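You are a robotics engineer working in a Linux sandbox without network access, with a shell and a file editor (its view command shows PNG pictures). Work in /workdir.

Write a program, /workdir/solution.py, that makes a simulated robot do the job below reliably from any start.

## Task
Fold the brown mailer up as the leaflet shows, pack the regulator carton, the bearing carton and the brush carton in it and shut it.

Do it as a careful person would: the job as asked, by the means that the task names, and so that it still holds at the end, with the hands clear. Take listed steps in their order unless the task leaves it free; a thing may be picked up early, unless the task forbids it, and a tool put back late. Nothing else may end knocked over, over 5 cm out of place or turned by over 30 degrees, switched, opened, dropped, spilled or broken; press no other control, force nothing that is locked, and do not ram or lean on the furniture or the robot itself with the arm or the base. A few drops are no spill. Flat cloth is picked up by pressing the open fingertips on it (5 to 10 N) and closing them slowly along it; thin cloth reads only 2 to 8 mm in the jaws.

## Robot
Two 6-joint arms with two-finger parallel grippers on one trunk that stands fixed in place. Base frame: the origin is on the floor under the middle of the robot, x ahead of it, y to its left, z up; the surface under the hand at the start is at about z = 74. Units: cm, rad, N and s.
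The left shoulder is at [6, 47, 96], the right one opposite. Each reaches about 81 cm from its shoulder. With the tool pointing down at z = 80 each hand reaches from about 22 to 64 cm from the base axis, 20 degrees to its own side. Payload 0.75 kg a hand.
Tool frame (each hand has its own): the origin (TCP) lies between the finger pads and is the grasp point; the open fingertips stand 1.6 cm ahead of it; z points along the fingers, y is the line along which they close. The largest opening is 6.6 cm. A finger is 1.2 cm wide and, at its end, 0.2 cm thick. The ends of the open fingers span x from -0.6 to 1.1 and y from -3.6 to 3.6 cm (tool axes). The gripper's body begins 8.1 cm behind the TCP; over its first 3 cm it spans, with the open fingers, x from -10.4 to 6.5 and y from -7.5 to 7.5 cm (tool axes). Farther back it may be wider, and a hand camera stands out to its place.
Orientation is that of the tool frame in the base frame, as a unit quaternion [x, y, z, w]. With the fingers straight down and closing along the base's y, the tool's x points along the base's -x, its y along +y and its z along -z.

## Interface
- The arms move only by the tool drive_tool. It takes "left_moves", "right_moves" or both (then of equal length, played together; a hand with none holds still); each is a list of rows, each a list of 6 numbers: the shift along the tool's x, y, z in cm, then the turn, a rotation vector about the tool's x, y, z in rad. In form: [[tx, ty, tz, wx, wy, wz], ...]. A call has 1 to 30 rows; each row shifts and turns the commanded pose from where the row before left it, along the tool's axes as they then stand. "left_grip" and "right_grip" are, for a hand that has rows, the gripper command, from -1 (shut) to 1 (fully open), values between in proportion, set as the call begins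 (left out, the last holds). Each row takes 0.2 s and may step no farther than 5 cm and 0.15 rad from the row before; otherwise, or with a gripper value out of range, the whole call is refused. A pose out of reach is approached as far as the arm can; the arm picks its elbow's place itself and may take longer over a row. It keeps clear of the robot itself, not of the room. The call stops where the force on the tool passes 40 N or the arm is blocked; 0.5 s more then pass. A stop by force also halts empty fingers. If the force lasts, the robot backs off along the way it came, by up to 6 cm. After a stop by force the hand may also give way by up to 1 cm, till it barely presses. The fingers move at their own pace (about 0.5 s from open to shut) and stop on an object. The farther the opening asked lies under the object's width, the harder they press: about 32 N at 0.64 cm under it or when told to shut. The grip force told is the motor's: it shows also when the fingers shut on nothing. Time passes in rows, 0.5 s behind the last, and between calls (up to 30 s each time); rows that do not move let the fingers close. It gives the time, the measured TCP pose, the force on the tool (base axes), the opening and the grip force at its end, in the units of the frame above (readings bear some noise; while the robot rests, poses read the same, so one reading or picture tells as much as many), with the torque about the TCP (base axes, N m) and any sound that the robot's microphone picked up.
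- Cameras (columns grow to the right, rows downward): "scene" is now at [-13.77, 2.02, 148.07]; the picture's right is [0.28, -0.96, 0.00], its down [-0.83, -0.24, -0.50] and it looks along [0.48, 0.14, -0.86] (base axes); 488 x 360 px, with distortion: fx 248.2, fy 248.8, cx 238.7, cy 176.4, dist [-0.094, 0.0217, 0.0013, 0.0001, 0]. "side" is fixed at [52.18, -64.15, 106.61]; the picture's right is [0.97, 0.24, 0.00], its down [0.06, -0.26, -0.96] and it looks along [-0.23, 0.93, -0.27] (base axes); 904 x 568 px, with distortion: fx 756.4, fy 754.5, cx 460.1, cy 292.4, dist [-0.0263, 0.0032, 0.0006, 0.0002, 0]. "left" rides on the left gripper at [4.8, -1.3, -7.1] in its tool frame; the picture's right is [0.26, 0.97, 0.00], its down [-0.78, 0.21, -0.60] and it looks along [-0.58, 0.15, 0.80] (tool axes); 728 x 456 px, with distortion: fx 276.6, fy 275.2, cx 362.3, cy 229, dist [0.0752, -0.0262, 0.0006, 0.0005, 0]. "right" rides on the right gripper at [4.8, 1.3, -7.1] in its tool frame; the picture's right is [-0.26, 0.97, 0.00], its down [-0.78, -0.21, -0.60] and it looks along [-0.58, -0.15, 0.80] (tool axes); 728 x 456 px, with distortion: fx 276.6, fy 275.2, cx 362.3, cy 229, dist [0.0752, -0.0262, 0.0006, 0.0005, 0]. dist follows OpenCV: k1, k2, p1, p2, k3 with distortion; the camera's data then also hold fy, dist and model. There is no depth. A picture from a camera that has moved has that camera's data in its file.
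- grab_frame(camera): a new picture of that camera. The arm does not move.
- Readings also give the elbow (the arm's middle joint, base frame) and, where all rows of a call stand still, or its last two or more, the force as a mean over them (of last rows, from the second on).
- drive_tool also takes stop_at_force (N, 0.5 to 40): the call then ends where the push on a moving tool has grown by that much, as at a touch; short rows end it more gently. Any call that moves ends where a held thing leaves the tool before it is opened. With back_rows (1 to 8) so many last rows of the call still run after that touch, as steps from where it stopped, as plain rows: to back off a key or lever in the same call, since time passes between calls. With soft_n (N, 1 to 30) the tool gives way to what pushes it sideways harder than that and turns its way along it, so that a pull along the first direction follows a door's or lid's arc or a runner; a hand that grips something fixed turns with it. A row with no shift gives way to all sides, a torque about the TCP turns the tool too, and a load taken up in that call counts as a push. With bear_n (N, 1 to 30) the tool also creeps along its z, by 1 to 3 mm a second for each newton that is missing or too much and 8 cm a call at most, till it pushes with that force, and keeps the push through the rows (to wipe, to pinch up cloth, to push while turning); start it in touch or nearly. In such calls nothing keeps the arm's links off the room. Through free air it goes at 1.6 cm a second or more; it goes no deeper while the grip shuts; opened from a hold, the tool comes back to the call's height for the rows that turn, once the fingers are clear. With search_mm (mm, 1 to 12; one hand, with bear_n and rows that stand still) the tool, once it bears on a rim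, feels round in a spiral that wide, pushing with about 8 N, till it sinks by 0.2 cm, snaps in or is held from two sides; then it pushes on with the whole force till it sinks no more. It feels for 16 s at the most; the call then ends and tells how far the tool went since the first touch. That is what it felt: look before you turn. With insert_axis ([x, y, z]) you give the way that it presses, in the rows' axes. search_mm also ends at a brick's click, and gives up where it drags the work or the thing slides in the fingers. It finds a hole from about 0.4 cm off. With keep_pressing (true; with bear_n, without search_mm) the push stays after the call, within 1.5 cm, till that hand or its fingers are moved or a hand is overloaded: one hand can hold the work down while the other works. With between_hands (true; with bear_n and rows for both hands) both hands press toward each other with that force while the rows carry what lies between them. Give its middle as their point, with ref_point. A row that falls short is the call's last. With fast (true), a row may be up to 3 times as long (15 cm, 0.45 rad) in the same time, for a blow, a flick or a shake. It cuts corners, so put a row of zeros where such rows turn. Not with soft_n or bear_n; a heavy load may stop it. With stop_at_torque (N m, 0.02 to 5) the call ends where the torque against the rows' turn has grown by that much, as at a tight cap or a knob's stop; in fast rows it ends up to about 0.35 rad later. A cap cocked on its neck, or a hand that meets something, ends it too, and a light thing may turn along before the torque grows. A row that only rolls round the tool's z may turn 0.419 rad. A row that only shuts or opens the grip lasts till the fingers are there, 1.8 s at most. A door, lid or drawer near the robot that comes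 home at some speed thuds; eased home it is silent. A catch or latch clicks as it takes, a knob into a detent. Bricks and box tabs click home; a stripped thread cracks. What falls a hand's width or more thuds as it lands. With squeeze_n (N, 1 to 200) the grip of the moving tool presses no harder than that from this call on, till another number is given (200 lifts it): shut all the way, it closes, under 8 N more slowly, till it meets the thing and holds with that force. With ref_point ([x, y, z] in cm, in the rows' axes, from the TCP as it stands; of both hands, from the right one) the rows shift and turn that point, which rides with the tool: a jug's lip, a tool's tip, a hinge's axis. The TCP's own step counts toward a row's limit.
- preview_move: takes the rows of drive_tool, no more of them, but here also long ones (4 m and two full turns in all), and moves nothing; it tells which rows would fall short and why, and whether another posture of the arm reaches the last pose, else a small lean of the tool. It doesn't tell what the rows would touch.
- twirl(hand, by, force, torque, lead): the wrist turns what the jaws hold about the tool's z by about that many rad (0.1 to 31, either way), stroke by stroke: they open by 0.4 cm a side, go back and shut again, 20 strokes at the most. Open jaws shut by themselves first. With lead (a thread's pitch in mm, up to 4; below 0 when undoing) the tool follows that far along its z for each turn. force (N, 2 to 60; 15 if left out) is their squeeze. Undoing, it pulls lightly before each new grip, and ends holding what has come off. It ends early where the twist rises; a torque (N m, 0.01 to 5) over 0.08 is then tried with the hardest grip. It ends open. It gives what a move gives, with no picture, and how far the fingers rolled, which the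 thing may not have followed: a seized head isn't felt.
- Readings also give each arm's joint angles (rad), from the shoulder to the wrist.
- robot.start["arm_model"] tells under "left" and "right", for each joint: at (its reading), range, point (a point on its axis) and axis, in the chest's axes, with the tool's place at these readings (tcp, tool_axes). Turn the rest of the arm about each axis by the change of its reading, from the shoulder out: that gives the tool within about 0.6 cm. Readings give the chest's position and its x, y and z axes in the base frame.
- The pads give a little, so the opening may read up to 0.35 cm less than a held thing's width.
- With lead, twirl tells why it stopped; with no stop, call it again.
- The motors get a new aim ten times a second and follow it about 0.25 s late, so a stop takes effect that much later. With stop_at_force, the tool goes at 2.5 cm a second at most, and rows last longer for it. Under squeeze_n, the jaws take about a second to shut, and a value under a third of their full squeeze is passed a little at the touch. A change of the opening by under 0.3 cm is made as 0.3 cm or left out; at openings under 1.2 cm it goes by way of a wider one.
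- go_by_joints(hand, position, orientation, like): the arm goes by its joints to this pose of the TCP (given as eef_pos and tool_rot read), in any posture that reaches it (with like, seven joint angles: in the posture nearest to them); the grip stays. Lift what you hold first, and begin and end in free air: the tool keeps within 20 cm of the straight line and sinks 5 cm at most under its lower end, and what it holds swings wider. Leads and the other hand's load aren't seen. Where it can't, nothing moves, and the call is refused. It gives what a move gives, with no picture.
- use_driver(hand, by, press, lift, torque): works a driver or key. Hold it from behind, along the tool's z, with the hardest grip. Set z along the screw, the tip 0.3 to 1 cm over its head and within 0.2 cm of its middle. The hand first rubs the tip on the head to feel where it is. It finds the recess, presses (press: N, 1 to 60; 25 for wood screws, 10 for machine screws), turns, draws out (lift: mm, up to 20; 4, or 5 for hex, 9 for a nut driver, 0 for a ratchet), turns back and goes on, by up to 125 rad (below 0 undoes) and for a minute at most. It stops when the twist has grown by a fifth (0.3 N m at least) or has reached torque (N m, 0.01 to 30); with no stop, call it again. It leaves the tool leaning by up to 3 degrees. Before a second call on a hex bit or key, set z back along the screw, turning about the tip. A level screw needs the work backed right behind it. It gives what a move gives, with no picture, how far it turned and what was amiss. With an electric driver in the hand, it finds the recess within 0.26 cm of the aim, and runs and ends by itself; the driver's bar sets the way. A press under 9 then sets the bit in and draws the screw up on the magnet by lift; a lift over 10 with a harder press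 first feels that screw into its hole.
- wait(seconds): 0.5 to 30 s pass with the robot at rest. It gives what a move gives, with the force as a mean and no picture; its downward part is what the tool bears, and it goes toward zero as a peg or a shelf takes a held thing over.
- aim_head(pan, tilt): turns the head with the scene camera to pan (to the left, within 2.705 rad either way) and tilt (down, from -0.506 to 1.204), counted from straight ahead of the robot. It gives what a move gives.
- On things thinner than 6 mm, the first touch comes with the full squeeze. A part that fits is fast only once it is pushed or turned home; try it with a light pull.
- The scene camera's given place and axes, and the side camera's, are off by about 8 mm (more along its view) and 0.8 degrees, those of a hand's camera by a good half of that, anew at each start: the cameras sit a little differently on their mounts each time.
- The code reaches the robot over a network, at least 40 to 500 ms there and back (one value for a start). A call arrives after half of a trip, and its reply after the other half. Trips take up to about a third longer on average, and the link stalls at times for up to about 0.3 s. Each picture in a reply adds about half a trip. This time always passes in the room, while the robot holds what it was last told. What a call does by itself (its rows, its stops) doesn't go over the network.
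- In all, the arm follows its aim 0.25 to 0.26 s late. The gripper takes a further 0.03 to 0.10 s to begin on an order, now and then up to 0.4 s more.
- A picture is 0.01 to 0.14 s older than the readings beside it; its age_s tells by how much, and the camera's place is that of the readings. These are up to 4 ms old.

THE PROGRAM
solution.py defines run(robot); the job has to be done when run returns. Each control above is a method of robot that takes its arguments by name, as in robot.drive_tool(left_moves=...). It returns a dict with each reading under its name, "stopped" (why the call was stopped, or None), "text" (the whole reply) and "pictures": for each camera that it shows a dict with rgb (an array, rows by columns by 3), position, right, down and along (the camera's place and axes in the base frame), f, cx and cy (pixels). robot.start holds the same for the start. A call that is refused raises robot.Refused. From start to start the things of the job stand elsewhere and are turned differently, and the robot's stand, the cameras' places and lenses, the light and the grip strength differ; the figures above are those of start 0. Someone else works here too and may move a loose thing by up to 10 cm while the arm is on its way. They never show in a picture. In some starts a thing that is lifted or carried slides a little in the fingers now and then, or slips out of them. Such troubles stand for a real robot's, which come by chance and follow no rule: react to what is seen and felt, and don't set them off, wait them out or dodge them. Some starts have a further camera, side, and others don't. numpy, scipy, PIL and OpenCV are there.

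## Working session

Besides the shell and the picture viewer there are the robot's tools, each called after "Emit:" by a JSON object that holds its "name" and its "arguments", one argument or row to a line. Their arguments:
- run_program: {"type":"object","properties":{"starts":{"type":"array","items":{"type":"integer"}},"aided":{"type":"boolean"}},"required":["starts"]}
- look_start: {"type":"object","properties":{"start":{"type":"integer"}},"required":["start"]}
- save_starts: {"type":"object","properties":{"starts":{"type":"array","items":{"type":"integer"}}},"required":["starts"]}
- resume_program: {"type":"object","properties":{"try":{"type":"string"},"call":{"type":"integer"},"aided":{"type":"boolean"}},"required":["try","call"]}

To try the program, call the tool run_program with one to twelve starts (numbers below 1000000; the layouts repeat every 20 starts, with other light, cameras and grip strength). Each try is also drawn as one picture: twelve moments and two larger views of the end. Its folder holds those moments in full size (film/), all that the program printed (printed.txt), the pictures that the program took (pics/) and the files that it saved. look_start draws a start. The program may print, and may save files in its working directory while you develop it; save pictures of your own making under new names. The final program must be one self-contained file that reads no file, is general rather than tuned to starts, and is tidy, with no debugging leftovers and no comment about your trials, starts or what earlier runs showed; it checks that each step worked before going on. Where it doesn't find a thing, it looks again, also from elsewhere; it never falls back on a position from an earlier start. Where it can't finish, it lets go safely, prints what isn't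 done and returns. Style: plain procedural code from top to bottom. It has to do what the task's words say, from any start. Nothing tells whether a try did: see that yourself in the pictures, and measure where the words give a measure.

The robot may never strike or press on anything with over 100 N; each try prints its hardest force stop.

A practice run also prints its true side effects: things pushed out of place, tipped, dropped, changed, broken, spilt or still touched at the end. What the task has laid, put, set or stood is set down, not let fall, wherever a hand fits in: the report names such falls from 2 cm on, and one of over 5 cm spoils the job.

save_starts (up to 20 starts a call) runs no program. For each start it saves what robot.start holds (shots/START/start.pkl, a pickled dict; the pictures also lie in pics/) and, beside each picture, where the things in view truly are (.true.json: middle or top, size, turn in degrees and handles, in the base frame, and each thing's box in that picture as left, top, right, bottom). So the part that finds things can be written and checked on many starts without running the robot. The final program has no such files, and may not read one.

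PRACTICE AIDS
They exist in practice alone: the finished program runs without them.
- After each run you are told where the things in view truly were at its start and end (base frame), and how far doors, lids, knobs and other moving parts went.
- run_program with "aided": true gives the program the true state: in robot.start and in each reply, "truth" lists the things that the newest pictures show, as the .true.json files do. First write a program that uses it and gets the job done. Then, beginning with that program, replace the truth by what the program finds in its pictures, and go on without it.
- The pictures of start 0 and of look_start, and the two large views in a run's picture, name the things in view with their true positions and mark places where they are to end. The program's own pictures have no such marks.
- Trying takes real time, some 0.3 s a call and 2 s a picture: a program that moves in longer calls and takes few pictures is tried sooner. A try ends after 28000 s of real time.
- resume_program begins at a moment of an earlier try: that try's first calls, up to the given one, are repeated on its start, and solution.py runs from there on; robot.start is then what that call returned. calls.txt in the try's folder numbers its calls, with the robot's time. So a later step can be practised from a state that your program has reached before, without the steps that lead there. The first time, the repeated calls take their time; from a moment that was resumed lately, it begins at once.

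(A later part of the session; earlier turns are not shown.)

```bash
cd /workdir && sed -n 420,900p mailer.py
```

```text
def at(p, R, force=(0, 0, 0)):
    """A pose that is given in the mailer's frame."""
    B = rz(S['place'][2])
    return vec(*S['place'][:2], TABLE) + B @ p, B @ R, B @ force


def local_pose(h):
    (p, R), B = tip(h), rz(S['place'][2])
    return (p - vec(*S['place'][:2], TABLE)) @ B, B.T @ R


def local_tip(h):
    return local_pose(h)[0]


def cuboid(kind, spot):
    corners = vec(*product((-0.5, 0.5), (-0.5, 0.5), (0, 1))) * CARTONS[kind]
    return corners @ rz(spot[2]).T + vec(*spot[:2], TABLE)


# ---------------------------------------------------------------- reading pictures

# The estimate has 33 numbers: the mailer's place, then each camera's errors. These are the offsets of
# the arm's six joints (for a hand's camera), and the shift and turn of the camera on its mount.
ERRORS_OF = {'left': slice(3, 15), 'right': slice(15, 27), 'scene': slice(27, 33)}
HAND_SPREAD = [0.015, 0.02, 0.02, 0.04, 0.04, 0.05] + [0.35] * 3 + [0.009] * 3
FIRST_SPREAD = vec(3, 3, 0.1, *HAND_SPREAD * 2, *[0.9] * 3, *[0.015] * 3)
GRID = np.stack([*np.meshgrid(np.arange(-5, 95, 0.5), np.arange(-65, 85, 0.5), indexing='ij'),
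                 np.full((200, 300), TABLE)], -1)


def colours(rgb):
    """Sort the pixels by their colour against the bench's, and give a map for finding card edges."""
    f = cv2.GaussianBlur(rgb.astype(np.float32), (0, 0), 0.7) + 4
    red, yellow, light = np.log(f[..., 0] / f[..., 1]), np.log(f[..., 1] / f[..., 2]), f[..., 1]
    green = (abs(red - yellow + 0.38) < 0.11) & (abs(red + yellow + 0.08) < 0.3) & (light > 70)
    red0, yellow0, light0 = [np.median(c[green]) if green.sum() > 300 else usual
                             for c, usual in ((red, -0.23), (yellow, 0.15), (light, 130))]
    red, yellow, lit = red - red0, yellow - yellow0, light > 0.36 * light0
    return {'edge': f[..., 0] - np.exp(red0 + 0.185) * light,
            'bench': lit & (abs(red) < 0.12) & (abs(yellow) < 0.11),
            'card': lit & (red > 0.27) & (red < 0.6) & (yellow > 0.02) & (yellow < 0.36),
            'label': (light > 1.25 * light0) & (red > 0.08) & (red < 0.3) & (yellow < 0.02) & (yellow > -0.3),
            'regulator': (yellow < -0.3) & (red < 0.1) & (f[..., 2] > 0.45 * light0),
            'bearing': lit & (yellow > 0.42) & (red > 0.1),
            'brush': (light > 0.3 * light0) & (red < -0.14) & (yellow > -0.02)}


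def shoot(camera):
    picture = S['robot'].grab_frame(camera=camera)['pictures'][camera]
    q = joints(camera) - S['offset'][camera] if camera in SIDE else None
    return {**picture, **colours(picture['rgb']), 'camera': camera, 'q': q}


def lens(pic, errors=None):
    """A function that takes points to the picture's pixels, and the camera's true position."""
    camera = pic['camera']
    errors = S['estimate'][ERRORS_OF[camera]] if errors is None else errors
    eye = pic['position']
    mount = axes = np.column_stack([pic['right'], pic['down'], pic['along']])
    if camera in SIDE:
        (p0, R0), (p, mount) = tcp_at(camera, pic['q']), tcp_at(camera, pic['q'] + errors[:6])
        eye, axes = p + mount @ R0.T @ (eye - p0), mount @ R0.T @ axes
    eye, axes = eye + mount @ errors[-6:-3], Rotation.from_rotvec(mount @ errors[-3:]).as_matrix() @ axes
    k1, k2, p1, p2, k3 = pic['dist']

    def project(points):
        seen = (points - eye) @ axes
        depth = np.maximum(seen[..., 2], 0.5)
        x, y = seen[..., 0] / depth, seen[..., 1] / depth
        r = np.minimum(x * x + y * y, 2.9)
        gain, within = 1 + r * (k1 + r * (k2 + r * k3)), r < 2.9
        column = x * gain + within * (2 * p1 * x * y + p2 * (r + 2 * x * x))
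        row = y * gain + within * (p1 * (r + 2 * y * y) + 2 * p2 * x * y)
        return np.stack([pic['f'] * column + pic['cx'], pic['fy'] * row + pic['cy']], -1)

    return project, eye


def sample(image, pixels, outside=0.0):
    return map_coordinates(image.astype(np.float32), [pixels[..., 1], pixels[..., 0]], order=1, cval=outside)


def plan_view(pic, image, height=0):
    """A picture's content on the grid of the bench."""
    return sample(image, lens(pic)[0](GRID + height * UP))


def cell_of(points):
    return (points[..., 1::-1] - GRID[0, 0, 1::-1]) * 2


def value_at(points, chart):
    return sample(chart, cell_of(points))


def disc(cells):
    return cv2.getStructuringElement(cv2.MORPH_ELLIPSE, (cells, cells))


def silhouette(project, place, angles, shape):
    mask = np.zeros(shape, np.uint8)
    for name in PANELS:
        cv2.fillPoly(mask, [(project(rim_points(name, place, angles)) * 4).round().astype(np.int32)], 1, shift=2)
    return mask


def misfit(pic, project, place, angles):
    """The share of the mailer's expected silhouette that the picture contradicts."""
    mask = silhouette(project, place, angles, pic['card'].shape)
    margin = 8 if pic['camera'] in SIDE else 4
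    narrow, wide = np.ones((margin + 1,) * 2), np.ones((6 * margin + 1,) * 2)
    inside, around = cv2.erode(mask, narrow) > 0, cv2.dilate(mask, wide) > cv2.dilate(mask, narrow)
    return (pic['bench'][inside].sum() + pic['card'][around].sum()) / (pic['card'][inside].sum() + 1)


def outline(project, eye, place, angles, shape, skip):
    """The points on the mailer's silhouette: their panels, places in the blank, pixels and normals."""
    parts = []
    for name, (points, along, use) in RIMS.items():
        R, t = placed(name, place, angles)
        out, to_eye = np.cross(along, UP), (eye - t) @ R - points
        points = points + np.outer(MID_CARD * np.sign(to_eye[:, 2]) * ((to_eye * out).sum(1) < 0), UP)
        pixels, ahead, beyond = [project((points + 0.1 * d) @ R.T + t) for d in (0, along, out)]
        normals = (ahead - pixels)[:, ::-1] * (1, -1)
        normals /= np.linalg.norm(normals, axis=1)[:, None] + 1e-9
        normals *= np.sign(((beyond - pixels) * normals).sum(1))[:, None]
        if name not in skip:
            parts.append((np.full(use.sum(), name), points[use], pixels[use], normals[use]))
    names, points, pixels, normals = [np.concatenate(column) for column in zip(*parts)]
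    mask = silhouette(project, place, angles, shape)
    free = ((sample(mask, pixels + 3 * normals, 1) < 0.3) & (sample(mask, pixels + 6 * normals, 1) < 0.3)
            & (sample(mask, pixels - 3 * normals) > 0.7))
    return names[free], points[free], pixels[free], normals[free]


def find_edges(pic, pixels, normals, reach):
    """Where card meets bench along each normal: whether it does, and how many pixels off."""
    offsets = np.arange(-reach - 3, reach + 3.1, 0.5)
    lines = pixels[:, None] + normals[:, None] * offsets[:, None]
    offsets, level = offsets[6:-6], sample(pic['edge'], lines)
    fitting = (sample(pic['card'], lines) > 0.5)[:, :-12] & (sample(pic['bench'], lines) > 0.5)[:, 12:]
    drop = level[:, 4:-8] - level[:, 8:-4]
    i, j = np.arange(len(drop)), (drop * fitting * (1 - 0.4 * abs(offsets) / reach)).argmax(1)
    good = fitting[i, j] & (drop[i, j] > 5) & (j > 0) & (j < len(offsets) - 1)
    j = np.clip(j, 1, len(offsets) - 2)
    bend = np.minimum(drop[i, j - 1] - 2 * drop[i, j] + drop[i, j + 1], -1e-3)
    return good, offsets[j] + np.clip(0.25 * (drop[i, j - 1] - drop[i, j + 1]) / bend, -1, 1)


def locate(pic, loose, learn, skip):
    """Fit the mailer to a picture, as one step of a Kalman filter, and tell whether it fits.

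    loose names the folds to be measured, each with its uncertainty. With learn, the errors of the
    camera and its arm are kept as well.
    """
    on_hand = pic['camera'] in SIDE
    own = np.arange(33)[ERRORS_OF[pic['camera']]]
    start = np.r_[S['place'], S['estimate'][3:], np.zeros(6), [S['angles'][name] for name in loose]]
    wobble = [0.05] * 3 + [0.003 if on_hand else 0.0003] * 3
    prior = np.diag(np.r_[np.zeros(33), wobble, list(loose.values())] ** 2)
    prior[:33, :33] = S['covariance']
    trust = np.linalg.inv(prior)

    def model(x):
        errors = x[own]
        errors[-6:] += x[33:39]
        return *lens(pic, errors), x[:3], {**S['angles'], **dict(zip(loose, x[39:]))}

    def pixels_of(x, names, points):
        project, _, place, angles = model(x)
        world = np.zeros_like(points)
        for name in set(names):
            R, t = placed(name, place, angles)
            world[names == name] = points[names == name] @ R.T + t
        return project(world)

    x = start.copy()
    for reach in (36, 28, 20, 12, 8, 5, 3, 3) if on_hand else (8, 6, 4, 3, 2, 2):
        rim = outline(*model(x), pic['card'].shape, skip)
        good, miss = find_edges(pic, *rim[2:], reach)
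        if good.sum() < 12:
            return False
        names, points, pixels, normals, miss = [column[good] for column in (*rim, miss)]
        slopes = np.zeros((len(points), len(x)))
        for i in (0, 1, 2, *own, *range(33, len(x))):
            slopes[:, i] = ((pixels_of(x + 1e-4 * np.eye(len(x))[i], names, points) - pixels) * normals).sum(1) / 1e-4
        change, scale = np.zeros(len(x)), max(0.8, reach / 5)
        for leeway in (3, 2, 1, 1, 1, 1):
            weights = 0.3 / scale ** 2 / (1 + ((miss - slopes @ change) / (scale * leeway)) ** 2)
            information = slopes.T @ (slopes * weights[:, None]) + trust
            change = np.linalg.solve(information, slopes.T @ (weights * miss) + trust @ (start - x))
        x += change
    project, _, place, angles = model(x)
    if (abs(miss - slopes @ change) < 1.5).sum() < 20 or misfit(pic, project, place, angles) > 0.12:
        return False
    covariance = np.linalg.inv(information)
    S['place'] = place
    for name, spread in zip(loose, np.sqrt(np.diag(covariance))[39:]):
        if spread < loose[name] / 3:
            S['angles'][name] = angles[name]
    if learn:
        S['estimate'], S['covariance'] = x[:33], covariance[:33, :33]
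        for h in SIDE:
            S['aim'][h] = S['aim'][h] + x[ERRORS_OF[h]][:6] - S['offset'][h]
            S['offset'][h] = x[ERRORS_OF[h]][:6]
    else:
        S['covariance'][:3, :3] = covariance[:3, :3]
    return True


def reconsider(pic, doubts):
    """Take over any of these other states of the folds that suits the picture clearly better."""
    project, before = lens(pic)[0], S['angles']

    def agreement(angles):
        inside = silhouette(project, S['place'], angles, pic['card'].shape) > 0
        return pic['card'][inside].sum() - pic['bench'][inside].sum()

    for doubt in doubts:
        if agreement({**S['angles'], **doubt}) > 1.012 * agreement(S['angles']):
            S['angles'] = {**S['angles'], **doubt}
    return S['angles'] is not before


def unsure(shift, yaw):
    """Allow for the mailer having moved."""
    S['covariance'][:3] = 0
    S['covariance'][:, :3] = 0
    S['covariance'][:3, :3] = np.diag(vec(shift, shift, yaw) ** 2)


def find_mailer(pic, span):
    """The score and place of the best match of the mailer, turned by up to span from where it was."""
    view = cv2.copyMakeBorder(plan_view(pic, pic['card']) - plan_view(pic, pic['bench']), *[80] * 4,
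                              cv2.BORDER_CONSTANT)
    eye, best = lens(pic)[1], (0, None)

    def project(points):
        on_bench = eye + (points - eye) * (TABLE - eye[2]) / (points[:, 2:] - eye[2])
        return cell_of(on_bench) - cell_of(S['place']) + 80

    for yaw in S['place'][2] + np.radians(np.arange(-span, span, 3)):
        shape = silhouette(project, vec(*S['place'][:2], yaw), S['angles'], (161, 161))
        pattern = (2.0 * shape - cv2.dilate(shape, np.ones((9, 9)))).astype(np.float32)
        score = cv2.matchTemplate(view, pattern, cv2.TM_CCORR) / shape.sum()
        cell = np.unravel_index(score.argmax(), score.shape)
        if score[cell] > best[0]:
            best = score[cell], vec(*GRID[cell][:2], yaw)
    return best


def chart_bench(pic):
    """How far each cell of the grid lies inside the bench's edge."""
    top = (plan_view(pic, pic['bench'] | pic['card']) > 0.5).astype(np.uint8)
    _, labels, stats, _ = cv2.connectedComponentsWithStats(cv2.morphologyEx(top, cv2.MORPH_OPEN, np.ones((5, 5))))
    cells = np.argwhere(labels == 1 + stats[1:, cv2.CC_STAT_AREA].argmax())[:, ::-1].astype(np.int32)
    bench = cv2.fillConvexPoly(np.zeros_like(top), cv2.convexHull(cells), 1)
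    return (cv2.distanceTransform(bench, cv2.DIST_L2, 5) - cv2.distanceTransform(1 - bench, cv2.DIST_L2, 5)) / 2


def chart_things(pic, inland):
    """A height for all else on the bench. Large white things are stands, which rise from their near edge."""
    things = (plan_view(pic, pic['bench'] | pic['card']) < 0.5).astype(np.uint8)
    things = cv2.morphologyEx(things, cv2.MORPH_OPEN, disc(4))
    white = ((plan_view(pic, pic['label']) > 0.5) & (inland > 0)).astype(np.uint8)
    white = cv2.morphologyEx(cv2.morphologyEx(white, cv2.MORPH_CLOSE, disc(3)), cv2.MORPH_OPEN, disc(3))
    stands, off_foot = np.zeros_like(white), np.ones_like(white)
    for contour in cv2.findContours(white, cv2.RETR_EXTERNAL, cv2.CHAIN_APPROX_SIMPLE)[0]:
        if cv2.contourArea(contour) < 250:
            continue
        hull = cv2.approxPolyDP(cv2.convexHull(contour), 2, True)[:, 0]
        cv2.fillConvexPoly(stands, hull, 1)
        for a, b in zip(hull, np.roll(hull, -1, 0)):
            if unit((b - a)[::-1] * (1, -1)) @ unit(cell_of(pic['position']) - (a + b) / 2) > 0.7:
                cv2.line(off_foot, a.tolist(), b.tolist(), 0)
    tall = cv2.dilate(stands * np.minimum(1.1 * cv2.distanceTransform(off_foot, cv2.DIST_L2, 3), 28), disc(7))
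    return np.maximum(2.5 * (things | stands) * (inland > 1.2), tall)


def find_carton(pic, kind, near):
    """The score and place of the best match of a carton and its label, close to near if that is given."""
    project, (length, breadth, height) = lens(pic)[0], CARTONS[kind]
    body, label = [cv2.blur(plan_view(pic, pic[colour], height), (9, 9)) for colour in (kind, 'label')]
    on_paper = cv2.blur(plan_view(pic, pic['label'] | pic['card'], height), (25, 25)) > 0.6
    hint = np.sqrt(np.maximum(body * label, 0)) * ~on_paper
    if near is not None:
        hint *= np.linalg.norm(GRID[..., :2] - near[:2], axis=-1) < 14
    if hint.max() < 0.08:
        return -1, None
    guess = GRID[np.unravel_index(hint.argmax(), hint.shape)]
    window = project(guess + vec(*product((-7, 7), (-7, 7), (0, height))))
    low, high = np.maximum(window.min(0), 0).astype(int), np.minimum(window.max(0), pic['card'].shape[::-1]).astype(int)
    stride = max(1, int(np.sqrt(np.prod(high - low) / 6000)))
    rows, columns = np.mgrid[low[1]:high[1]:stride, low[0]:high[0]:stride].reshape(2, -1)
    other = np.any([pic[colour] for colour in ('card', *CARTONS) if colour != kind], 0) + 0.05
    as_body = (pic[kind] - 0.3 * pic['label'] - 0.6 * pic['bench'] - other)[rows, columns]
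    as_label = (pic['label'] - 0.3 * pic[kind] - 1.0 * pic['bench'] - other)[rows, columns]
    pixels = np.c_[columns, rows]
    sticker = vec(*product((-0.45 * length, 0.45 * length), (-0.18 * breadth, 0.41 * breadth), (height,)))

    def hull_of(points):
        return cv2.convexHull(project(points).astype(np.float32))[:, 0]

    def covered(points):
        hull = hull_of(points)
        sides = np.roll(hull, -1, 0) - hull
        normals = sides[:, ::-1] * (1, -1) / (np.linalg.norm(sides, axis=1)[:, None] + 1e-6)
        return np.clip(0.5 - (pixels @ normals.T - (hull * normals).sum(1)).max(1) / (1.5 * stride), 0, 1)

    def cost(spot):
        label = sticker @ rz(spot[2]).T + vec(*spot[:2], TABLE)
        return (as_body - as_label) @ covered(label) - as_body @ covered(cuboid(kind, spot))

    shifts = np.linspace(-3, 3, 5)
    seeds = sorted(vec(*guess[:2], 0) + vec(*product(shifts, shifts, np.arange(12) * np.pi / 6)), key=cost)[:4]
    if near is not None:
        seeds += [near, near + UP * np.pi]
    simplex = np.vstack([np.zeros(3), np.diag([1, 1, 0.3])])
    fits = [minimize(cost, seed, method='Nelder-Mead',
                     options={'initial_simplex': seed + simplex, 'xatol': 0.02, 'fatol': 0.5}) for seed in seeds]
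    best = min(fits, key=lambda fit: fit.fun)
    return -best.fun * stride ** 2 / (cv2.contourArea(hull_of(cuboid(kind, best.x))) + 1), best.x


# ---------------------------------------------------------------- keeping clear

# The gripper from its fingertips, in the tool's axes: its corners, and balls (x, y, z, radius) that cover it.
CORNERS = vec(*[(x, y * k, z) for k in (-1, 1) for x, y, z in (
    (3.5, 7.5, -9.6), (-3.5, 7.5, -9.6), (3.5, 7.5, -12), (-3.5, 7.5, -12), (6.5, 2.8, -9.6), (6.5, 2.8, -11.6),
    (-8, 2.7, -10.9), (-12, 2.7, -10.9), (-12, 2.7, -15.6), (3, 4, -5.3), (-2.6, 4, -5.3))])
BALLS = vec((0, -3.3, -2.5, 2), (0, 3.3, -2.5, 2), (0, -3.1, -6.5, 3), (0, 3.1, -6.5, 3), (0, -4.5, -11, 3.6),
            (0, 0, -11, 3.6), (0, 4.5, -11, 3.6), (4.1, 0, -10.6, 2.6), (-6, 0, -13, 3.3), (-9.3, 0, -13.3, 3.6),
            (0, 0, -16, 3.6), (0, 0, -21.6, 3.6))
BEAM_X, BEAM_Z = 17.7, 83.3  # the upper front edge of the robot's own beam
SQUARE = rz(-np.pi / 2)  # the axes of a mailer that faces the robot


def parked(h):
    return vec(30, -33 * SIDE[h], 96), SQUARE @ tool(h, 0, 5, 100)


def headroom(pose):
    """How far the gripper stays off the things on the bench and the robot's beam."""
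    points = CORNERS @ pose[1].T + pose[0]
    off_beam = np.hypot(np.maximum(points[:, 0] - BEAM_X, 0), np.maximum(points[:, 2] - BEAM_Z, 0)) - 0.9
    return min((points[:, 2] - TABLE - value_at(points, S['heights'])).min(), off_beam.min())


def raised_panels(place=None, angles=None):
    """A search tree of the points of the mailer that stand off the bench."""
    place, angles = (S['place'], S['angles']) if place is None else (place, angles)
    rims = [rim_points(name, place, angles) for name in PANELS]
    points = np.vstack(rims + [(rim + rim.mean(0)) / 2 for rim in rims])
    return cKDTree(np.vstack([points[points[:, 2] > TABLE + 1], np.zeros(3)]))


def gap(h, pose, panels, load=0):
    """How far the gripper, the forearm and a load of that radius stay off the mailer."""
    q = joints_for(h, pose)
    if q is None:
        return -9
    elbow, wrist = links(h, q)[:2]
    centres = np.vstack([BALLS[:, :3] @ pose[1].T + pose[0], np.linspace(wrist, elbow, 9)[1:], pose[0] + UP * load / 2])
    return (panels.query(centres)[0] - np.r_[BALLS[:, 3], [3.4] * 8, load]).min()


def routes(h, goal):
    """Lists of joint angles that lead to a pose: straight, over the top, and by ever wider detours."""
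    def high(pose, z):
        return vec(*pose[0][:2], max(pose[0][2], z)), pose[1]

    start, first, last = aim(h)[:2], S['aim'][h], solve(h, goal)
    midway = shoulder(h) + unit((start[0] + goal[0] - 2 * shoulder(h)) * (1, 1, 0)) * 42 - 6 * UP, parked(h)[1]
    for stops in ([], [high(start, 88), high(goal, 88)], [midway], [high(start, 90), parked(h)]):
        if all(reaches(h, stop, 0.5) for stop in stops):
            yield [first, *[solve(h, stop) for stop in stops], last]
    for rise, aside, share, roll in product((0.05, 0.2, 0.35), (0.12, 0.25, 0.4), (0.2, 0.55), (0, 0.5, 1)):
        q = first + (last - first) * vec(*[share] * 5, roll) - (aside, rise, 0, 0, 0, 0)
        yield [first, q, last]


def travel(h, goal, jaws=None, load=0):
    """Go to a pose by the first route that is clear, or else by the clearest."""
    def clearance(pose):
        return min(headroom(pose), gap(h, pose, panels, load),
                   pose[0][2] - TABLE - value_at(pose[0][None], S['heights'])[0] - load / 3)

    panels, best = raised_panels(), (np.inf, [])
    for route in routes(h, goal):
        path = [pose for a, b in zip(route, route[1:]) for pose in swing(h, a, b, 0.09)]
        risk = sum(max(0, 0.8 - clearance(pose)) ** 2 for pose in path)
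        if risk < 0.8 * best[0]:
            best = risk, path
        if risk < 0.1:
            break
    return move(h, best[1] + [goal[:2]], jaws, step=4.0, free=True)


def park(h):
    if np.linalg.norm(tip(h)[0] - parked(h)[0]) > 4:
        travel(h, parked(h), OPEN)


# ---------------------------------------------------------------- looking

# Places for the mailer: where the left hand reaches its flat tuck flap, where the lid can be raised by
# that flap, where both hands reach all round it, and where both reach into the tray.
HANDY, NEAR = vec(27, 10, -1.2), vec(30, 18, -np.pi / 2)
FOLDING, PACKING = vec(38.5, 7, -np.pi / 2), vec(33.2, 1.8, -np.pi / 2)


def sight(camera, loose=None, doubts=(), learn=False, skip=()):
    """Take a picture and find the mailer in it, close to where it is thought to be."""
    pic = shoot(camera)
    found = locate(pic, loose or {}, learn, skip)
    return locate(pic, loose or {}, learn, skip) if reconsider(pic, doubts) else found


def search(loose=None, doubts=(), span=45, learn=False):
    """Find the mailer wherever it lies with the head's camera, turning the head if need be."""
    pan, tilt = S['robot'].start['head pan, tilt']
    for shift in (0, 0.4, -0.4):
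        if shift:
            S['robot'].aim_head(pan=pan + shift, tilt=tilt)
        pic = shoot('scene')
        score, place = find_mailer(pic, span)
        if score > 0.25:
            S['place'] = place
            unsure(1, 0.06)
            reconsider(pic, doubts)
            locate(pic, loose or {}, learn, ())
            return pic
    raise Stuck('the mailer is not to be seen')


def watch_pose(h):
    return at(vec(SIDE[h] * 21, -2.5, 15), tool(h, 0, 28, 90))


def glance(h, loose=None, doubts=(), pose=None):
    """Measure the mailer with a hand's camera from beside it. If it is not there, search and look again."""
    for attempt in (1, 2, 3):
        goto(h, at(*pose) if pose else watch_pose(h), OPEN)
        unsure(0.6, 0.04)
        if sight(h, {name: spread * attempt for name, spread in (loose or {}).items()}, doubts, learn=True):
            break
        before = S['place']
        pic = search(loose, doubts)
        if attempt == 1 and is_at(before):
            S['place'] = before
    else:
        if misfit(pic, lens(pic)[0], S['place'], S['angles']) > 0.15:
            raise Stuck('the mailer does not look as it should')
    S['place_for'][h] = S['place']


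def is_at(place):
    return np.linalg.norm((S['place'] - place) * (1, 1, 15)) < 2


def inland(u, v, place):
    """How far a point of the mailer would lie inside the bench's edge."""
    return value_at((rz(place[2]) @ vec(u, v, 0) + place)[None], S['inland'])[0]


def survey():
    """Find the blank, calibrate both arms on it, chart the bench and choose where to work."""
    for h in sorted(SIDE, key=lambda h: tip(h)[0][1] * SIDE[h]):
        goto(h, parked(h), OPEN)
    pic = search(span=180, learn=True)
    x, y, _ = at(5 * V, np.eye(3))[0]
    for h, s in SIDE.items():
        centre = vec(np.clip(x, 33, 38), -s * np.clip(-s * y, -8, 22), TABLE)
        for u, v, distance, *attitude in ((8, 0, 21, 0, 5, 0), (2, 6, 22, 15, 42, 25), (2, -3, 24, -5, 57, 80),
                                          (13, 0, 18, 0, 12, 90), (9, -2, 15, -10, 8, 150)):
            R = SQUARE @ tool(h, *attitude)
            pose = centre + SQUARE @ vec(s * u, v, 0) - distance * R[:, 2], R
            if reaches(h, pose):
                goto(h, pose)
                if not sight(h, learn=True):
```

```bash
cd /workdir && sed -n 900,1320p mailer.py
```

```text
                if not sight(h, learn=True):
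                    search()
                    sight(h, learn=True)
        goto(h, parked(h))
    S['inland'] = chart_bench(pic)
    S['things'] = S['heights'] = chart_things(pic, S['inland'])
    for name, first, shift, u, v, margin in (('folding', FOLDING, (1.7, 1.2, 0), 14.8, 0, 6),
                                             ('packing', PACKING, (2.8, -0.2, 0), 3, -5, 5.5)):
        places = np.linspace(first, first + shift, 9)
        S[name] = next((place for place in places if inland(u, v, place) > margin), places[-1])


def spy(camera, kind, near=None):
    """A carton's place in a new picture, with the yaw closest to near's; None if it is not in view."""
    score, spot = find_carton(shoot(camera), kind, near)
    if score < (0.27 if camera in SIDE else 0):
        return None
    period = np.pi / 2 if CARTONS[kind][0] == CARTONS[kind][1] else np.pi
    return spot if near is None else spot + UP * period * round((near[2] - spot[2]) / period)


def seek(kind):
    """Find a carton anywhere on the bench: with the head's camera, else with the hands'."""
    for h in SIDE:
        park(h)
    spot = spy('scene', kind)
    for yaw, h in product((-40, -75), ('right', 'left')):
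        if spot is None:
            goto(h, (parked(h)[0] + vec(6, 8 * SIDE[h], 0), SQUARE @ tool(h, yaw, 50, 90)))
            spot = spy(h, kind)
            goto(h, parked(h))
    if spot is None:
        raise Stuck(f'the {kind} carton is not to be seen')
    S['cartons'][kind] = spot


# ---------------------------------------------------------------- handling the cartons

SLOTS = {'regulator': (-3.0, 0.5, 0.3), 'bearing': (-3.2, -1.1, 2.3), 'brush': (3.8, -0.7, 0.3)}
SKEWS = {'regulator': (0,), 'bearing': (0, -10, 10), 'brush': (0, -12, 12, -22, 22)}
PACKING_V = -1.5  # where the fingers enter the tray, so that the gripper misses the lid


def paint(chart, points, value=1):
    cv2.fillConvexPoly(chart, cv2.convexHull((cell_of(points) * 4).round().astype(np.int32)), value, shift=2)


def chart_cartons(but=None):
    S['heights'] = S['things'].copy()
    for kind, spot in S['cartons'].items():
        if kind != but:
            paint(S['heights'], cuboid(kind, spot), CARTONS[kind][2])


def footprints(kind, spots, ends=0.0, sides=0.0):
    """Points that cover a carton at each of these places, with a margin at its ends and its sides."""
    half = vec(*CARTONS[kind][:2]) / 2 + (ends, sides)
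    u, v = (vec(*product(np.linspace(-1, 1, 11), np.linspace(-1, 1, 9))) * half).T
    c, s = np.cos(spots[:, 2:]), np.sin(spots[:, 2:])
    return np.stack([spots[:, :1] + c * u - s * v, spots[:, 1:2] + s * u + c * v], -1)


def on_bench(kind, spots):
    return (value_at(spots, S['inland']) > 2.8) & (value_at(footprints(kind, spots), S['inland']).min(1) > -1)


def free_spots(kind, banned):
    """All places where a carton and the fingers beside it have room."""
    chart_cartons(but=kind)
    taken = ((S['heights'] > 0.5) | (banned > 0) | (S['inland'] < 0)).astype(np.uint8)
    free = cv2.dilate(taken, disc(int(2 * CARTONS[kind][1]) | 1)) == 0
    spots = vec(*[(x, y, yaw) for x, y, _ in GRID[::2, ::2][free[::2, ::2]] if x < 72
                  for yaw in np.radians(np.arange(-180, 180, 22.5))]).reshape(-1, 3)
    spots = spots[on_bench(kind, spots) & (value_at(footprints(kind, spots, 1.1, 1.1), banned).max(1) < 0.5)]
    return spots[value_at(footprints(kind, spots, 1.2, 2), S['heights']).max(1) < 0.5]


def astride(yaw, lean, mount, tilt=0):
    """Fingers on either side of a carton, the hand leaning along it."""
    along = rz(yaw)[:, 0]
    return turn(along, tilt) @ pointing(UP * cos(lean) + along * sin(lean), along * mount)


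def over(pose):
    return lifted(pose, 3, 5)


def workable(h, pose, panels, spare=1.3):
    return all(reaches(h, p, spare) and headroom(p) > 0.9 and gap(h, p, panels) > 0.8 for p in (pose, over(pose)))


def grasp_pose(job, spot):
    """The hand's pose with the carton at this place."""
    p = vec(*spot[:2], job['height']) + job['along'] * rz(spot[2])[:, 0]
    return p, astride(spot[2], job['lean'], job['mount'], job['tilt'])


def grasps(kind, spot):
    """The ways to take a carton, the most upright and square ones first."""
    chart_cartons(but=kind)
    panels, (length, breadth, _) = raised_panels(), CARTONS[kind]
    ways = product((0, 12, 22, 30, 38, 45), SKEWS[kind], (0, -8, 8), range(0, 360, 90 if length == breadth else 180),
                   (-1, 1), SIDE)
    for lean, skew, tilt, yaw, mount, h in sorted(ways, key=lambda way: way[0] + 2 * abs(way[1]) + 4 * abs(way[2])):
        job = dict(hand=h, lean=lean, mount=mount, tilt=tilt, height=TABLE + 0.65 + 0.5 * sin(lean),
                   along=(SLOTS[kind][1] - PACKING_V) * mount - 0.7 * sin(lean))
        p, R = job['pose'] = grasp_pose(job, spot + UP * np.radians(yaw + skew))
        fingers = p + np.outer((-1, 1), R[:, 1]) * (breadth / 2 + 0.8)
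        if workable(h, job['pose'], panels) and value_at(fingers, S['heights']).max() < 1.5:
            yield job


def plan_shift(kind, spot, banned):
    """A grasp and a place near by where the carton is out of the way and can be fetched again later."""
    spots, jobs, tried = free_spots(kind, banned), [], set()
    obstacles = raised_panels(), raised_panels(S['packing'], TRAY)
    for job in grasps(kind, spot):
        h, lean = job['hand'], job['lean']
        if (h, lean, job['mount']) in tried:
            continue
        tried.add((h, lean, job['mount']))
        to_arm = shoulder(h)[:2] - spots[:, :2]
        far = np.linalg.norm(to_arm, axis=1)
        facing = (to_arm[:, 0] * np.cos(spots[:, 2]) + to_arm[:, 1] * np.sin(spots[:, 2])) / far
        cost = np.linalg.norm(spots[:, :2] - spot[:2], axis=1) + 0.7 * np.maximum(far - 54, 0) + 0.3 * lean - 2 * facing
        order = np.argsort(cost)
        for i in order[(far < 58.5 + 21 * sin(lean) * facing)[order]][:500]:
            if all(workable(h, grasp_pose(job, spots[i]), panels, 2) for panels in obstacles):
                jobs.append(dict(job, goal=spots[i], cost=cost[i]))
                break
    return min(jobs, key=lambda job: job['cost'], default=None)


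def plan_rake(kind, spot):
    """A way to draw a carton 8 cm closer with a fingertip on its top."""
    chart_cartons(but=kind)
    panels = raised_panels()
    for heights, beyond, lean, aside, h in product((S['heights'], S['things']), (0.9, 0.2), (20, 28, 35, 42, 48),
                                                   (0, 15, -15, 30, -30, 45, -45), SIDE):
        yaw = np.arctan2(*(shoulder(h)[:2] - spot[:2])[::-1]) + np.radians(aside)
        pose = vec(*spot[:2], TABLE + CARTONS[kind][2] + 0.3) - beyond * rz(yaw)[:, 0], astride(yaw, lean, -1)
        end = pose[0] + 8 * rz(yaw)[:, 0], astride(yaw, lean - 8, -1)
        lane = spot + np.outer((3, 5.5, 8), rz(yaw)[:, 0])
        if (workable(h, pose, panels, 1.0) and workable(h, end, panels, 1.0) and on_bench(kind, lane).all()
                and value_at(footprints(kind, lane, 0.5, 0.5), heights).max() < 0.5):
            return dict(hand=h, pose=pose, end=end, goal=lane[-1])
    return None


def approach(kind, plan):
    """Bring a hand over a carton and plan anew from its camera's view. None if there is no plan."""
    for _ in range(6):
        spot = S['cartons'][kind]
        job = plan(spot)
        if job is None:
            return None
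        h, higher = job['hand'], lifted(job['pose'], 3, 11)
        chart_cartons()
        park(OTHER[h])
        travel(h, over(job['pose']), OPEN)
        seen = spy(h, kind, spot)
        if seen is None and reaches(h, higher, 0.5):
            move(h, [higher], free=True)
            seen = spy(h, kind, spot)
            move(h, [over(job['pose'])], free=True)
        if seen is None:
            seek(kind)
            continue
        S['cartons'][kind] = seen
        job = plan(seen)
        if (job and job['hand'] == h and np.linalg.norm(over(job['pose'])[0] - tip(h)[0]) < 2.5
                and np.linalg.norm(rotation_between(job['pose'][1], tip(h)[1])) < 0.5):
            return job
    raise Stuck(f'there is no steady view of the {kind} carton')


def holds(h, kind):
    return abs(width(h) - CARTONS[kind][1] + 0.1) < 0.55


def lower_onto(kind, job, jaws):
    """Lower the fingers to a job's pose, unless a last look shows that the carton lies elsewhere."""
    h, spot = job['hand'], S['cartons'][kind]
    descend(h, job['pose'], (3.5, 2.0), jaws)
    seen = spy(h, kind, spot)
    if seen is not None and np.linalg.norm((seen - spot) * (1, 1, 3)) > 1.4:
        S['cartons'][kind] = seen
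        return False
    descend(h, job['pose'], (0.9, 0))
    return tip(h)[0][2] < job['pose'][0][2] + 0.6


def pick(kind, job):
    """Grip a carton and lift it a little; let go and back off if that fails."""
    h, pose = job['hand'], job['pose']
    if lower_onto(kind, job, min(OPEN, CARTONS[kind][1] + 2.2)):
        move(h, [tip(h)] * 6, SHUT, squeeze_n=25)
        job['height'] = tip(h)[0][2]
        if holds(h, kind) and move(h, [lifted(pose, 4.6)], step=1.2, free=True) and holds(h, kind):
            S['carrier'] = h
            return True
    move(h, [tip(h)] * 3 + [over(pose)], OPEN, free=True, squeeze_n=200)
    return False


def put(kind, h, pose, way, dip=0):
    """Carry a carton along a way, set it down at a pose, and tell whether it was in the fingers till then.

    A carton that hangs lower at one end by dip is pressed level between loosened fingers.
    """
    arrived = travel(h, way[0], load=CARTONS[kind][0] / 2) and move(h, way, step=2.5, free=True)
    if holds(h, kind):
        if not arrived:
            raise Stuck(f'the way with the {kind} carton is blocked')
        top = way[-1][0][2] - pose[0][2]
        descend(h, pose, [top - 1.2] + [z + dip for z in (3.5, 1.5, 0.6, -0.15) if z + dip < top - 2])
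        if dip > 0.3:
            move(h, [aim(h)] * 2, SHUT, squeeze_n=7)
            for force in (6, 10):
                if tip(h)[0][2] > pose[0][2] + 0.1:
                    move(h, [(*pose[:2], -force * UP)], step=0.4)
    done = holds(h, kind)
    if done:
        move(h, [aim(h)[:2]] * 3 + [lifted(pose, 2)], CARTONS[kind][1] + 0.6, step=1)
    S['carrier'] = None
    move(h, [way[-1]], CARTONS[kind][1] + 0.6, free=True, squeeze_n=200)
    return done


def rake(kind):
    job = approach(kind, lambda spot: plan_rake(kind, spot))
    if job is None:
        raise Stuck(f'the {kind} carton is out of reach')
    h = job['hand']
    lower_onto(kind, job, SHUT)
    if tip(h)[0][2] < job['pose'][0][2] + 1.2:
        move(h, [(*lifted(job['pose'], -0.3), -6 * UP)] * 2, step=0.4)
        press(h, -9 * UP)
        level = tip(h)[0][2] - job['pose'][0][2]
        if level > -0.9:
            move(h, [(*lifted(job['end'], level), -7 * UP)], step=0.8)
            S['cartons'][kind] = job['goal']
    lift_off(h, 3)
    move(h, [lifted(aim(h), 1, 5)], OPEN, free=True)
    seen = spy(h, kind, S['cartons'][kind])
    if seen is not None:
        S['cartons'][kind] = seen


def shift_carton(kind, banned):
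    """Try to move a carton out of a zone; False if no hand has a way to."""
    job = approach(kind, lambda spot: plan_shift(kind, spot, banned))
    if job and pick(kind, job):
        pose = grasp_pose(job, job['goal'])
        if put(kind, job['hand'], pose, [lifted(pose, 4.6)]):
            S['cartons'][kind] = job['goal']
        else:
            seek(kind)
    return job is not None


def swept_zone():
    """Where the blank will pass on its way to the folding place, and where the hands will work there."""
    def paint_strip(place, us, vs):
        paint(zone, vec(*product(us, vs, (0,))) @ rz(place[2]).T + place)

    zone, start = np.zeros(GRID.shape[:2], np.uint8), S['place']
    if not tuck_in_reach():
        paint_strip(start, (20, 27), (-5, 3))
        start = HANDY
    stops = S['place'], start, vec(*NEAR[:2], start[2]), NEAR, S['folding']
    for a, b in zip(stops, stops[1:]):
        for place, name in product(np.linspace(a, b, 16), PANELS):
            if a is not NEAR or name not in LID_PANELS:
                paint(zone, rim_points(name, place, {'tuck': 80}))
    paint_strip(S['folding'], (-25.5, 25.5), (-6.5, 6.5))
    paint_strip(S['folding'], (-16.5, 16.5), (-15, 10.5))
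    return zone


def clear_bench():
    """Move the cartons that lie where the blank has to go."""
    for kind, size in CARTONS.items():
        seek(kind)
        distance = np.linalg.norm(GRID[..., :2] - S['cartons'][kind][:2] - (0.8, 0), axis=-1)
        S['things'][(distance < np.hypot(*size[:2]) / 2 + 1.8) & (S['things'] < 3)] = 0
    search()
    zone = swept_zone()
    banned = zone.copy()
    for name in PANELS:
        paint(banned, rim_points(name, S['place'], {}))
    for _ in range(9):
        todo = [kind for kind, spot in S['cartons'].items()
                if value_at(footprints(kind, spot[None], 0.7, 0.7), zone).max() > 0.5]
        if not todo:
            chart_cartons()
            for h in SIDE:
                park(h)
            return
        todo.sort(key=lambda kind: min(np.linalg.norm((S['cartons'][kind] - shoulder(h))[:2]) for h in SIDE))
        if not any(shift_carton(kind, banned) for kind in todo):
            rake(todo[0])
    raise Stuck('the cartons lie in the way of the mailer')


def seen_in_tray(h, kind):
    """How many square centimetres of a carton's colour a hand's camera sees in the tray."""
    pic = shoot(h)
    points = vec(*product(np.arange(-7.5, 7.5, 0.25), np.arange(-5, 5, 0.25), (SLOTS[kind][2] + CARTONS[kind][2],)))
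    return sample(pic[kind], lens(pic)[0](points @ rz(S['place'][2]).T + vec(*S['place'][:2], TABLE))).sum() / 16


def check_tray(h):
    """Measure the tray with a hand, and with the other one as well if it has moved."""
    before = S['place_for'][h]
    glance(h, {'lid': 5})
    if np.linalg.norm((S['place'] - before) * (1, 1, 10)) > 0.6:
        park(h)
        travel(OTHER[h], watch_pose(OTHER[h]), OPEN)
        glance(OTHER[h], {'lid': 5})


def pack(kind):
    """Fetch a carton and set it in its slot. Whatever its lean at the grasp, the hand comes in nearly upright."""
    u, v, z = SLOTS[kind]
    R = turn(V, -7 * np.sign(u)) @ leaning(U, 0, -V)
    for _ in range(7):
        job = approach(kind, lambda spot: next(grasps(kind, spot), None))
        if job is None:
            rake(kind)
        elif pick(kind, job):
            h, lean = job['hand'], job['lean']
            S['place'] = S['place_for'][h]
            low = job['height'] - TABLE - 0.6 * (1 - cos(lean)) + 0.15
            dip = (CARTONS[kind][0] / 2 + (v - PACKING_V) * job['mount']) * sin(lean) - 1.3 * (1 - cos(lean))
            way = [at(p + (low + dip) * UP, R) for p in (vec(SIDE[h] * 19, -3, 4), vec(SIDE[h] * 16, -3, 8.3),
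                                                         vec(SIDE[h] * 3, PACKING_V, 8.3), vec(u, PACKING_V, 7.6))]
            done = put(kind, h, at(vec(u, PACKING_V, z + low), R), way, dip)
            done = seen_in_tray(h, kind) > 2 or done
            move(h, way[::-1], free=True)
            check_tray(h)
            if done:
                del S['cartons'][kind]
                return
            seek(kind)
    raise Stuck(f'the {kind} carton does not stay in the fingers')


# ---------------------------------------------------------------- getting under the flat panels

# For the panels that are pried up: a point of the free edge, the way out from the hinge, the length,
# and where the gripper's bulky side points, and its lean that way.
EDGES = {'tuck': (vec(-2, 29.72, 0), V, 6.21, U, 0), 'front': (vec(-3, -12.55, 0), -V, 6.9, -U, 0),
         'left_inner': (vec(-23.18, -1.2, 0), -U, 6.78, V, 0), 'right_inner': (vec(23.18, -1.2, 0), U, 6.78, V, -12)}
SPARE = 0.25  # how far off a panel's edge a finger comes down
PRIED = 9  # the angle from which a finger gets under a panel


def straddle(h, panel, spare):
    """Stand one open finger on the bench, spare off a panel's edge, and tip the other one onto the panel.

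    The moment on the wrist tells which of them bears. Tells whether they stand on different levels.
    """
    edge, out, _, mount, aside = EDGES[panel]
    R, axis = leaning(out, 4.2, mount, aside), np.cross(out, UP)
    p = edge + spare * out + across(R, out) * OPEN / 2
    descend(h, at(p, R), (3, 1.9, 1.1) if local_tip(h)[2] > 3 else (1.3, 1.1), OPEN)
    move(h, [at(p + 0.2 * UP, R, -4 * UP)], step=0.45)
    press(h, -19 * UP)
    stance = local_pose(h)
    for a in np.arange(0.55, 3.4, 0.55):
        move(h, [at(*swung(stance, stance[0] - across(R, out) * OPEN / 2, axis, a), -19 * UP)])
        if S['reading'][h + '_moment'] @ rz(S['place'][2]) @ axis < -0.33:
            return True
    lift_off(h, 1.2)
    return False


def rock(h, panel, spare):
    """Clamp a flat panel between a finger on it by its hinge and one at its edge, and tip it up.

    The crease then keeps it a little off the bench. The clamp holds only close to the hinge, so
    this gives back a better spare for another try, from the edge that the fingers have felt.
    """
    edge, out, length, _, _ = EDGES[panel]
    for spare in spare + vec(0, 0.4, 0.8):
        if straddle(h, panel, spare):
            break
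    else:
        return spare - 0.8
    move(h, [aim(h)] * 3, SHUT, squeeze_n=16)
    stance, span = local_pose(h), width(h)
    if span > 4.5:
        hinge = stance[0] + out * (span / 2 - length)
        move(h, [at(*swung(stance, hinge, np.cross(out, UP), a), -19 * UP - 3 * out) for a in range(4, 49, 4)])
    S['angles'][panel] = 14 if width(h) > max(4.5, span - 0.5) else 4
    move(h, [aim(h)[:2]] * 2 + [lifted(aim(h), 2.5), at(stance[0] + 6 * UP, stance[1])], OPEN, free=True, squeeze_n=200)
    return spare + (span - OPEN + 0.4 if span > 4.5 else 0.3)


def by_inner_wall(h, v, a, r):
    """A pinch on the inner wall, r from its hinge, with that wall raised by a."""
    out = SIDE[h] * U
    hinge = 16.4 * out + vec(0, v, MID_CARD)
    return swung((hinge + r * out, leaning(out, 90, V)), hinge, np.cross(out, UP), a)


def bend_overhang(h):
    """Bend up an inner wall that juts out over the bench's edge, with one finger under it."""
    s = SIDE[h]
    above, before, level, under = [at(vec(s * u, -3.5, z), leaning(s * U, 62, V))
                                   for u, z in ((25.5, 9), (24.5, 3), (24, 1.2), (20.4, 1.2))]
    goto(h, above, OPEN)
    move(h, [before], free=True)
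    move(h, [level, under], step=1)
    move(h, [at(*by_inner_wall(h, -3.5, 28, 4.4))], step=0.5)
    S['angles'][h + '_inner'] = 14 if pinch(h, aim(h)) else 4
    move(h, [at(*by_inner_wall(h, -3.5, a, 4.4)) for a in (35, 42, 50, 50, 42, 35, 28)])
    move(h, [at(*by_inner_wall(h, -3.5, 28, r)) for r in (4.4, 4.4, 4.4, 10)]
         + [at(*by_inner_wall(h, -3.5, 40, 11))], OPEN, free=True)
```

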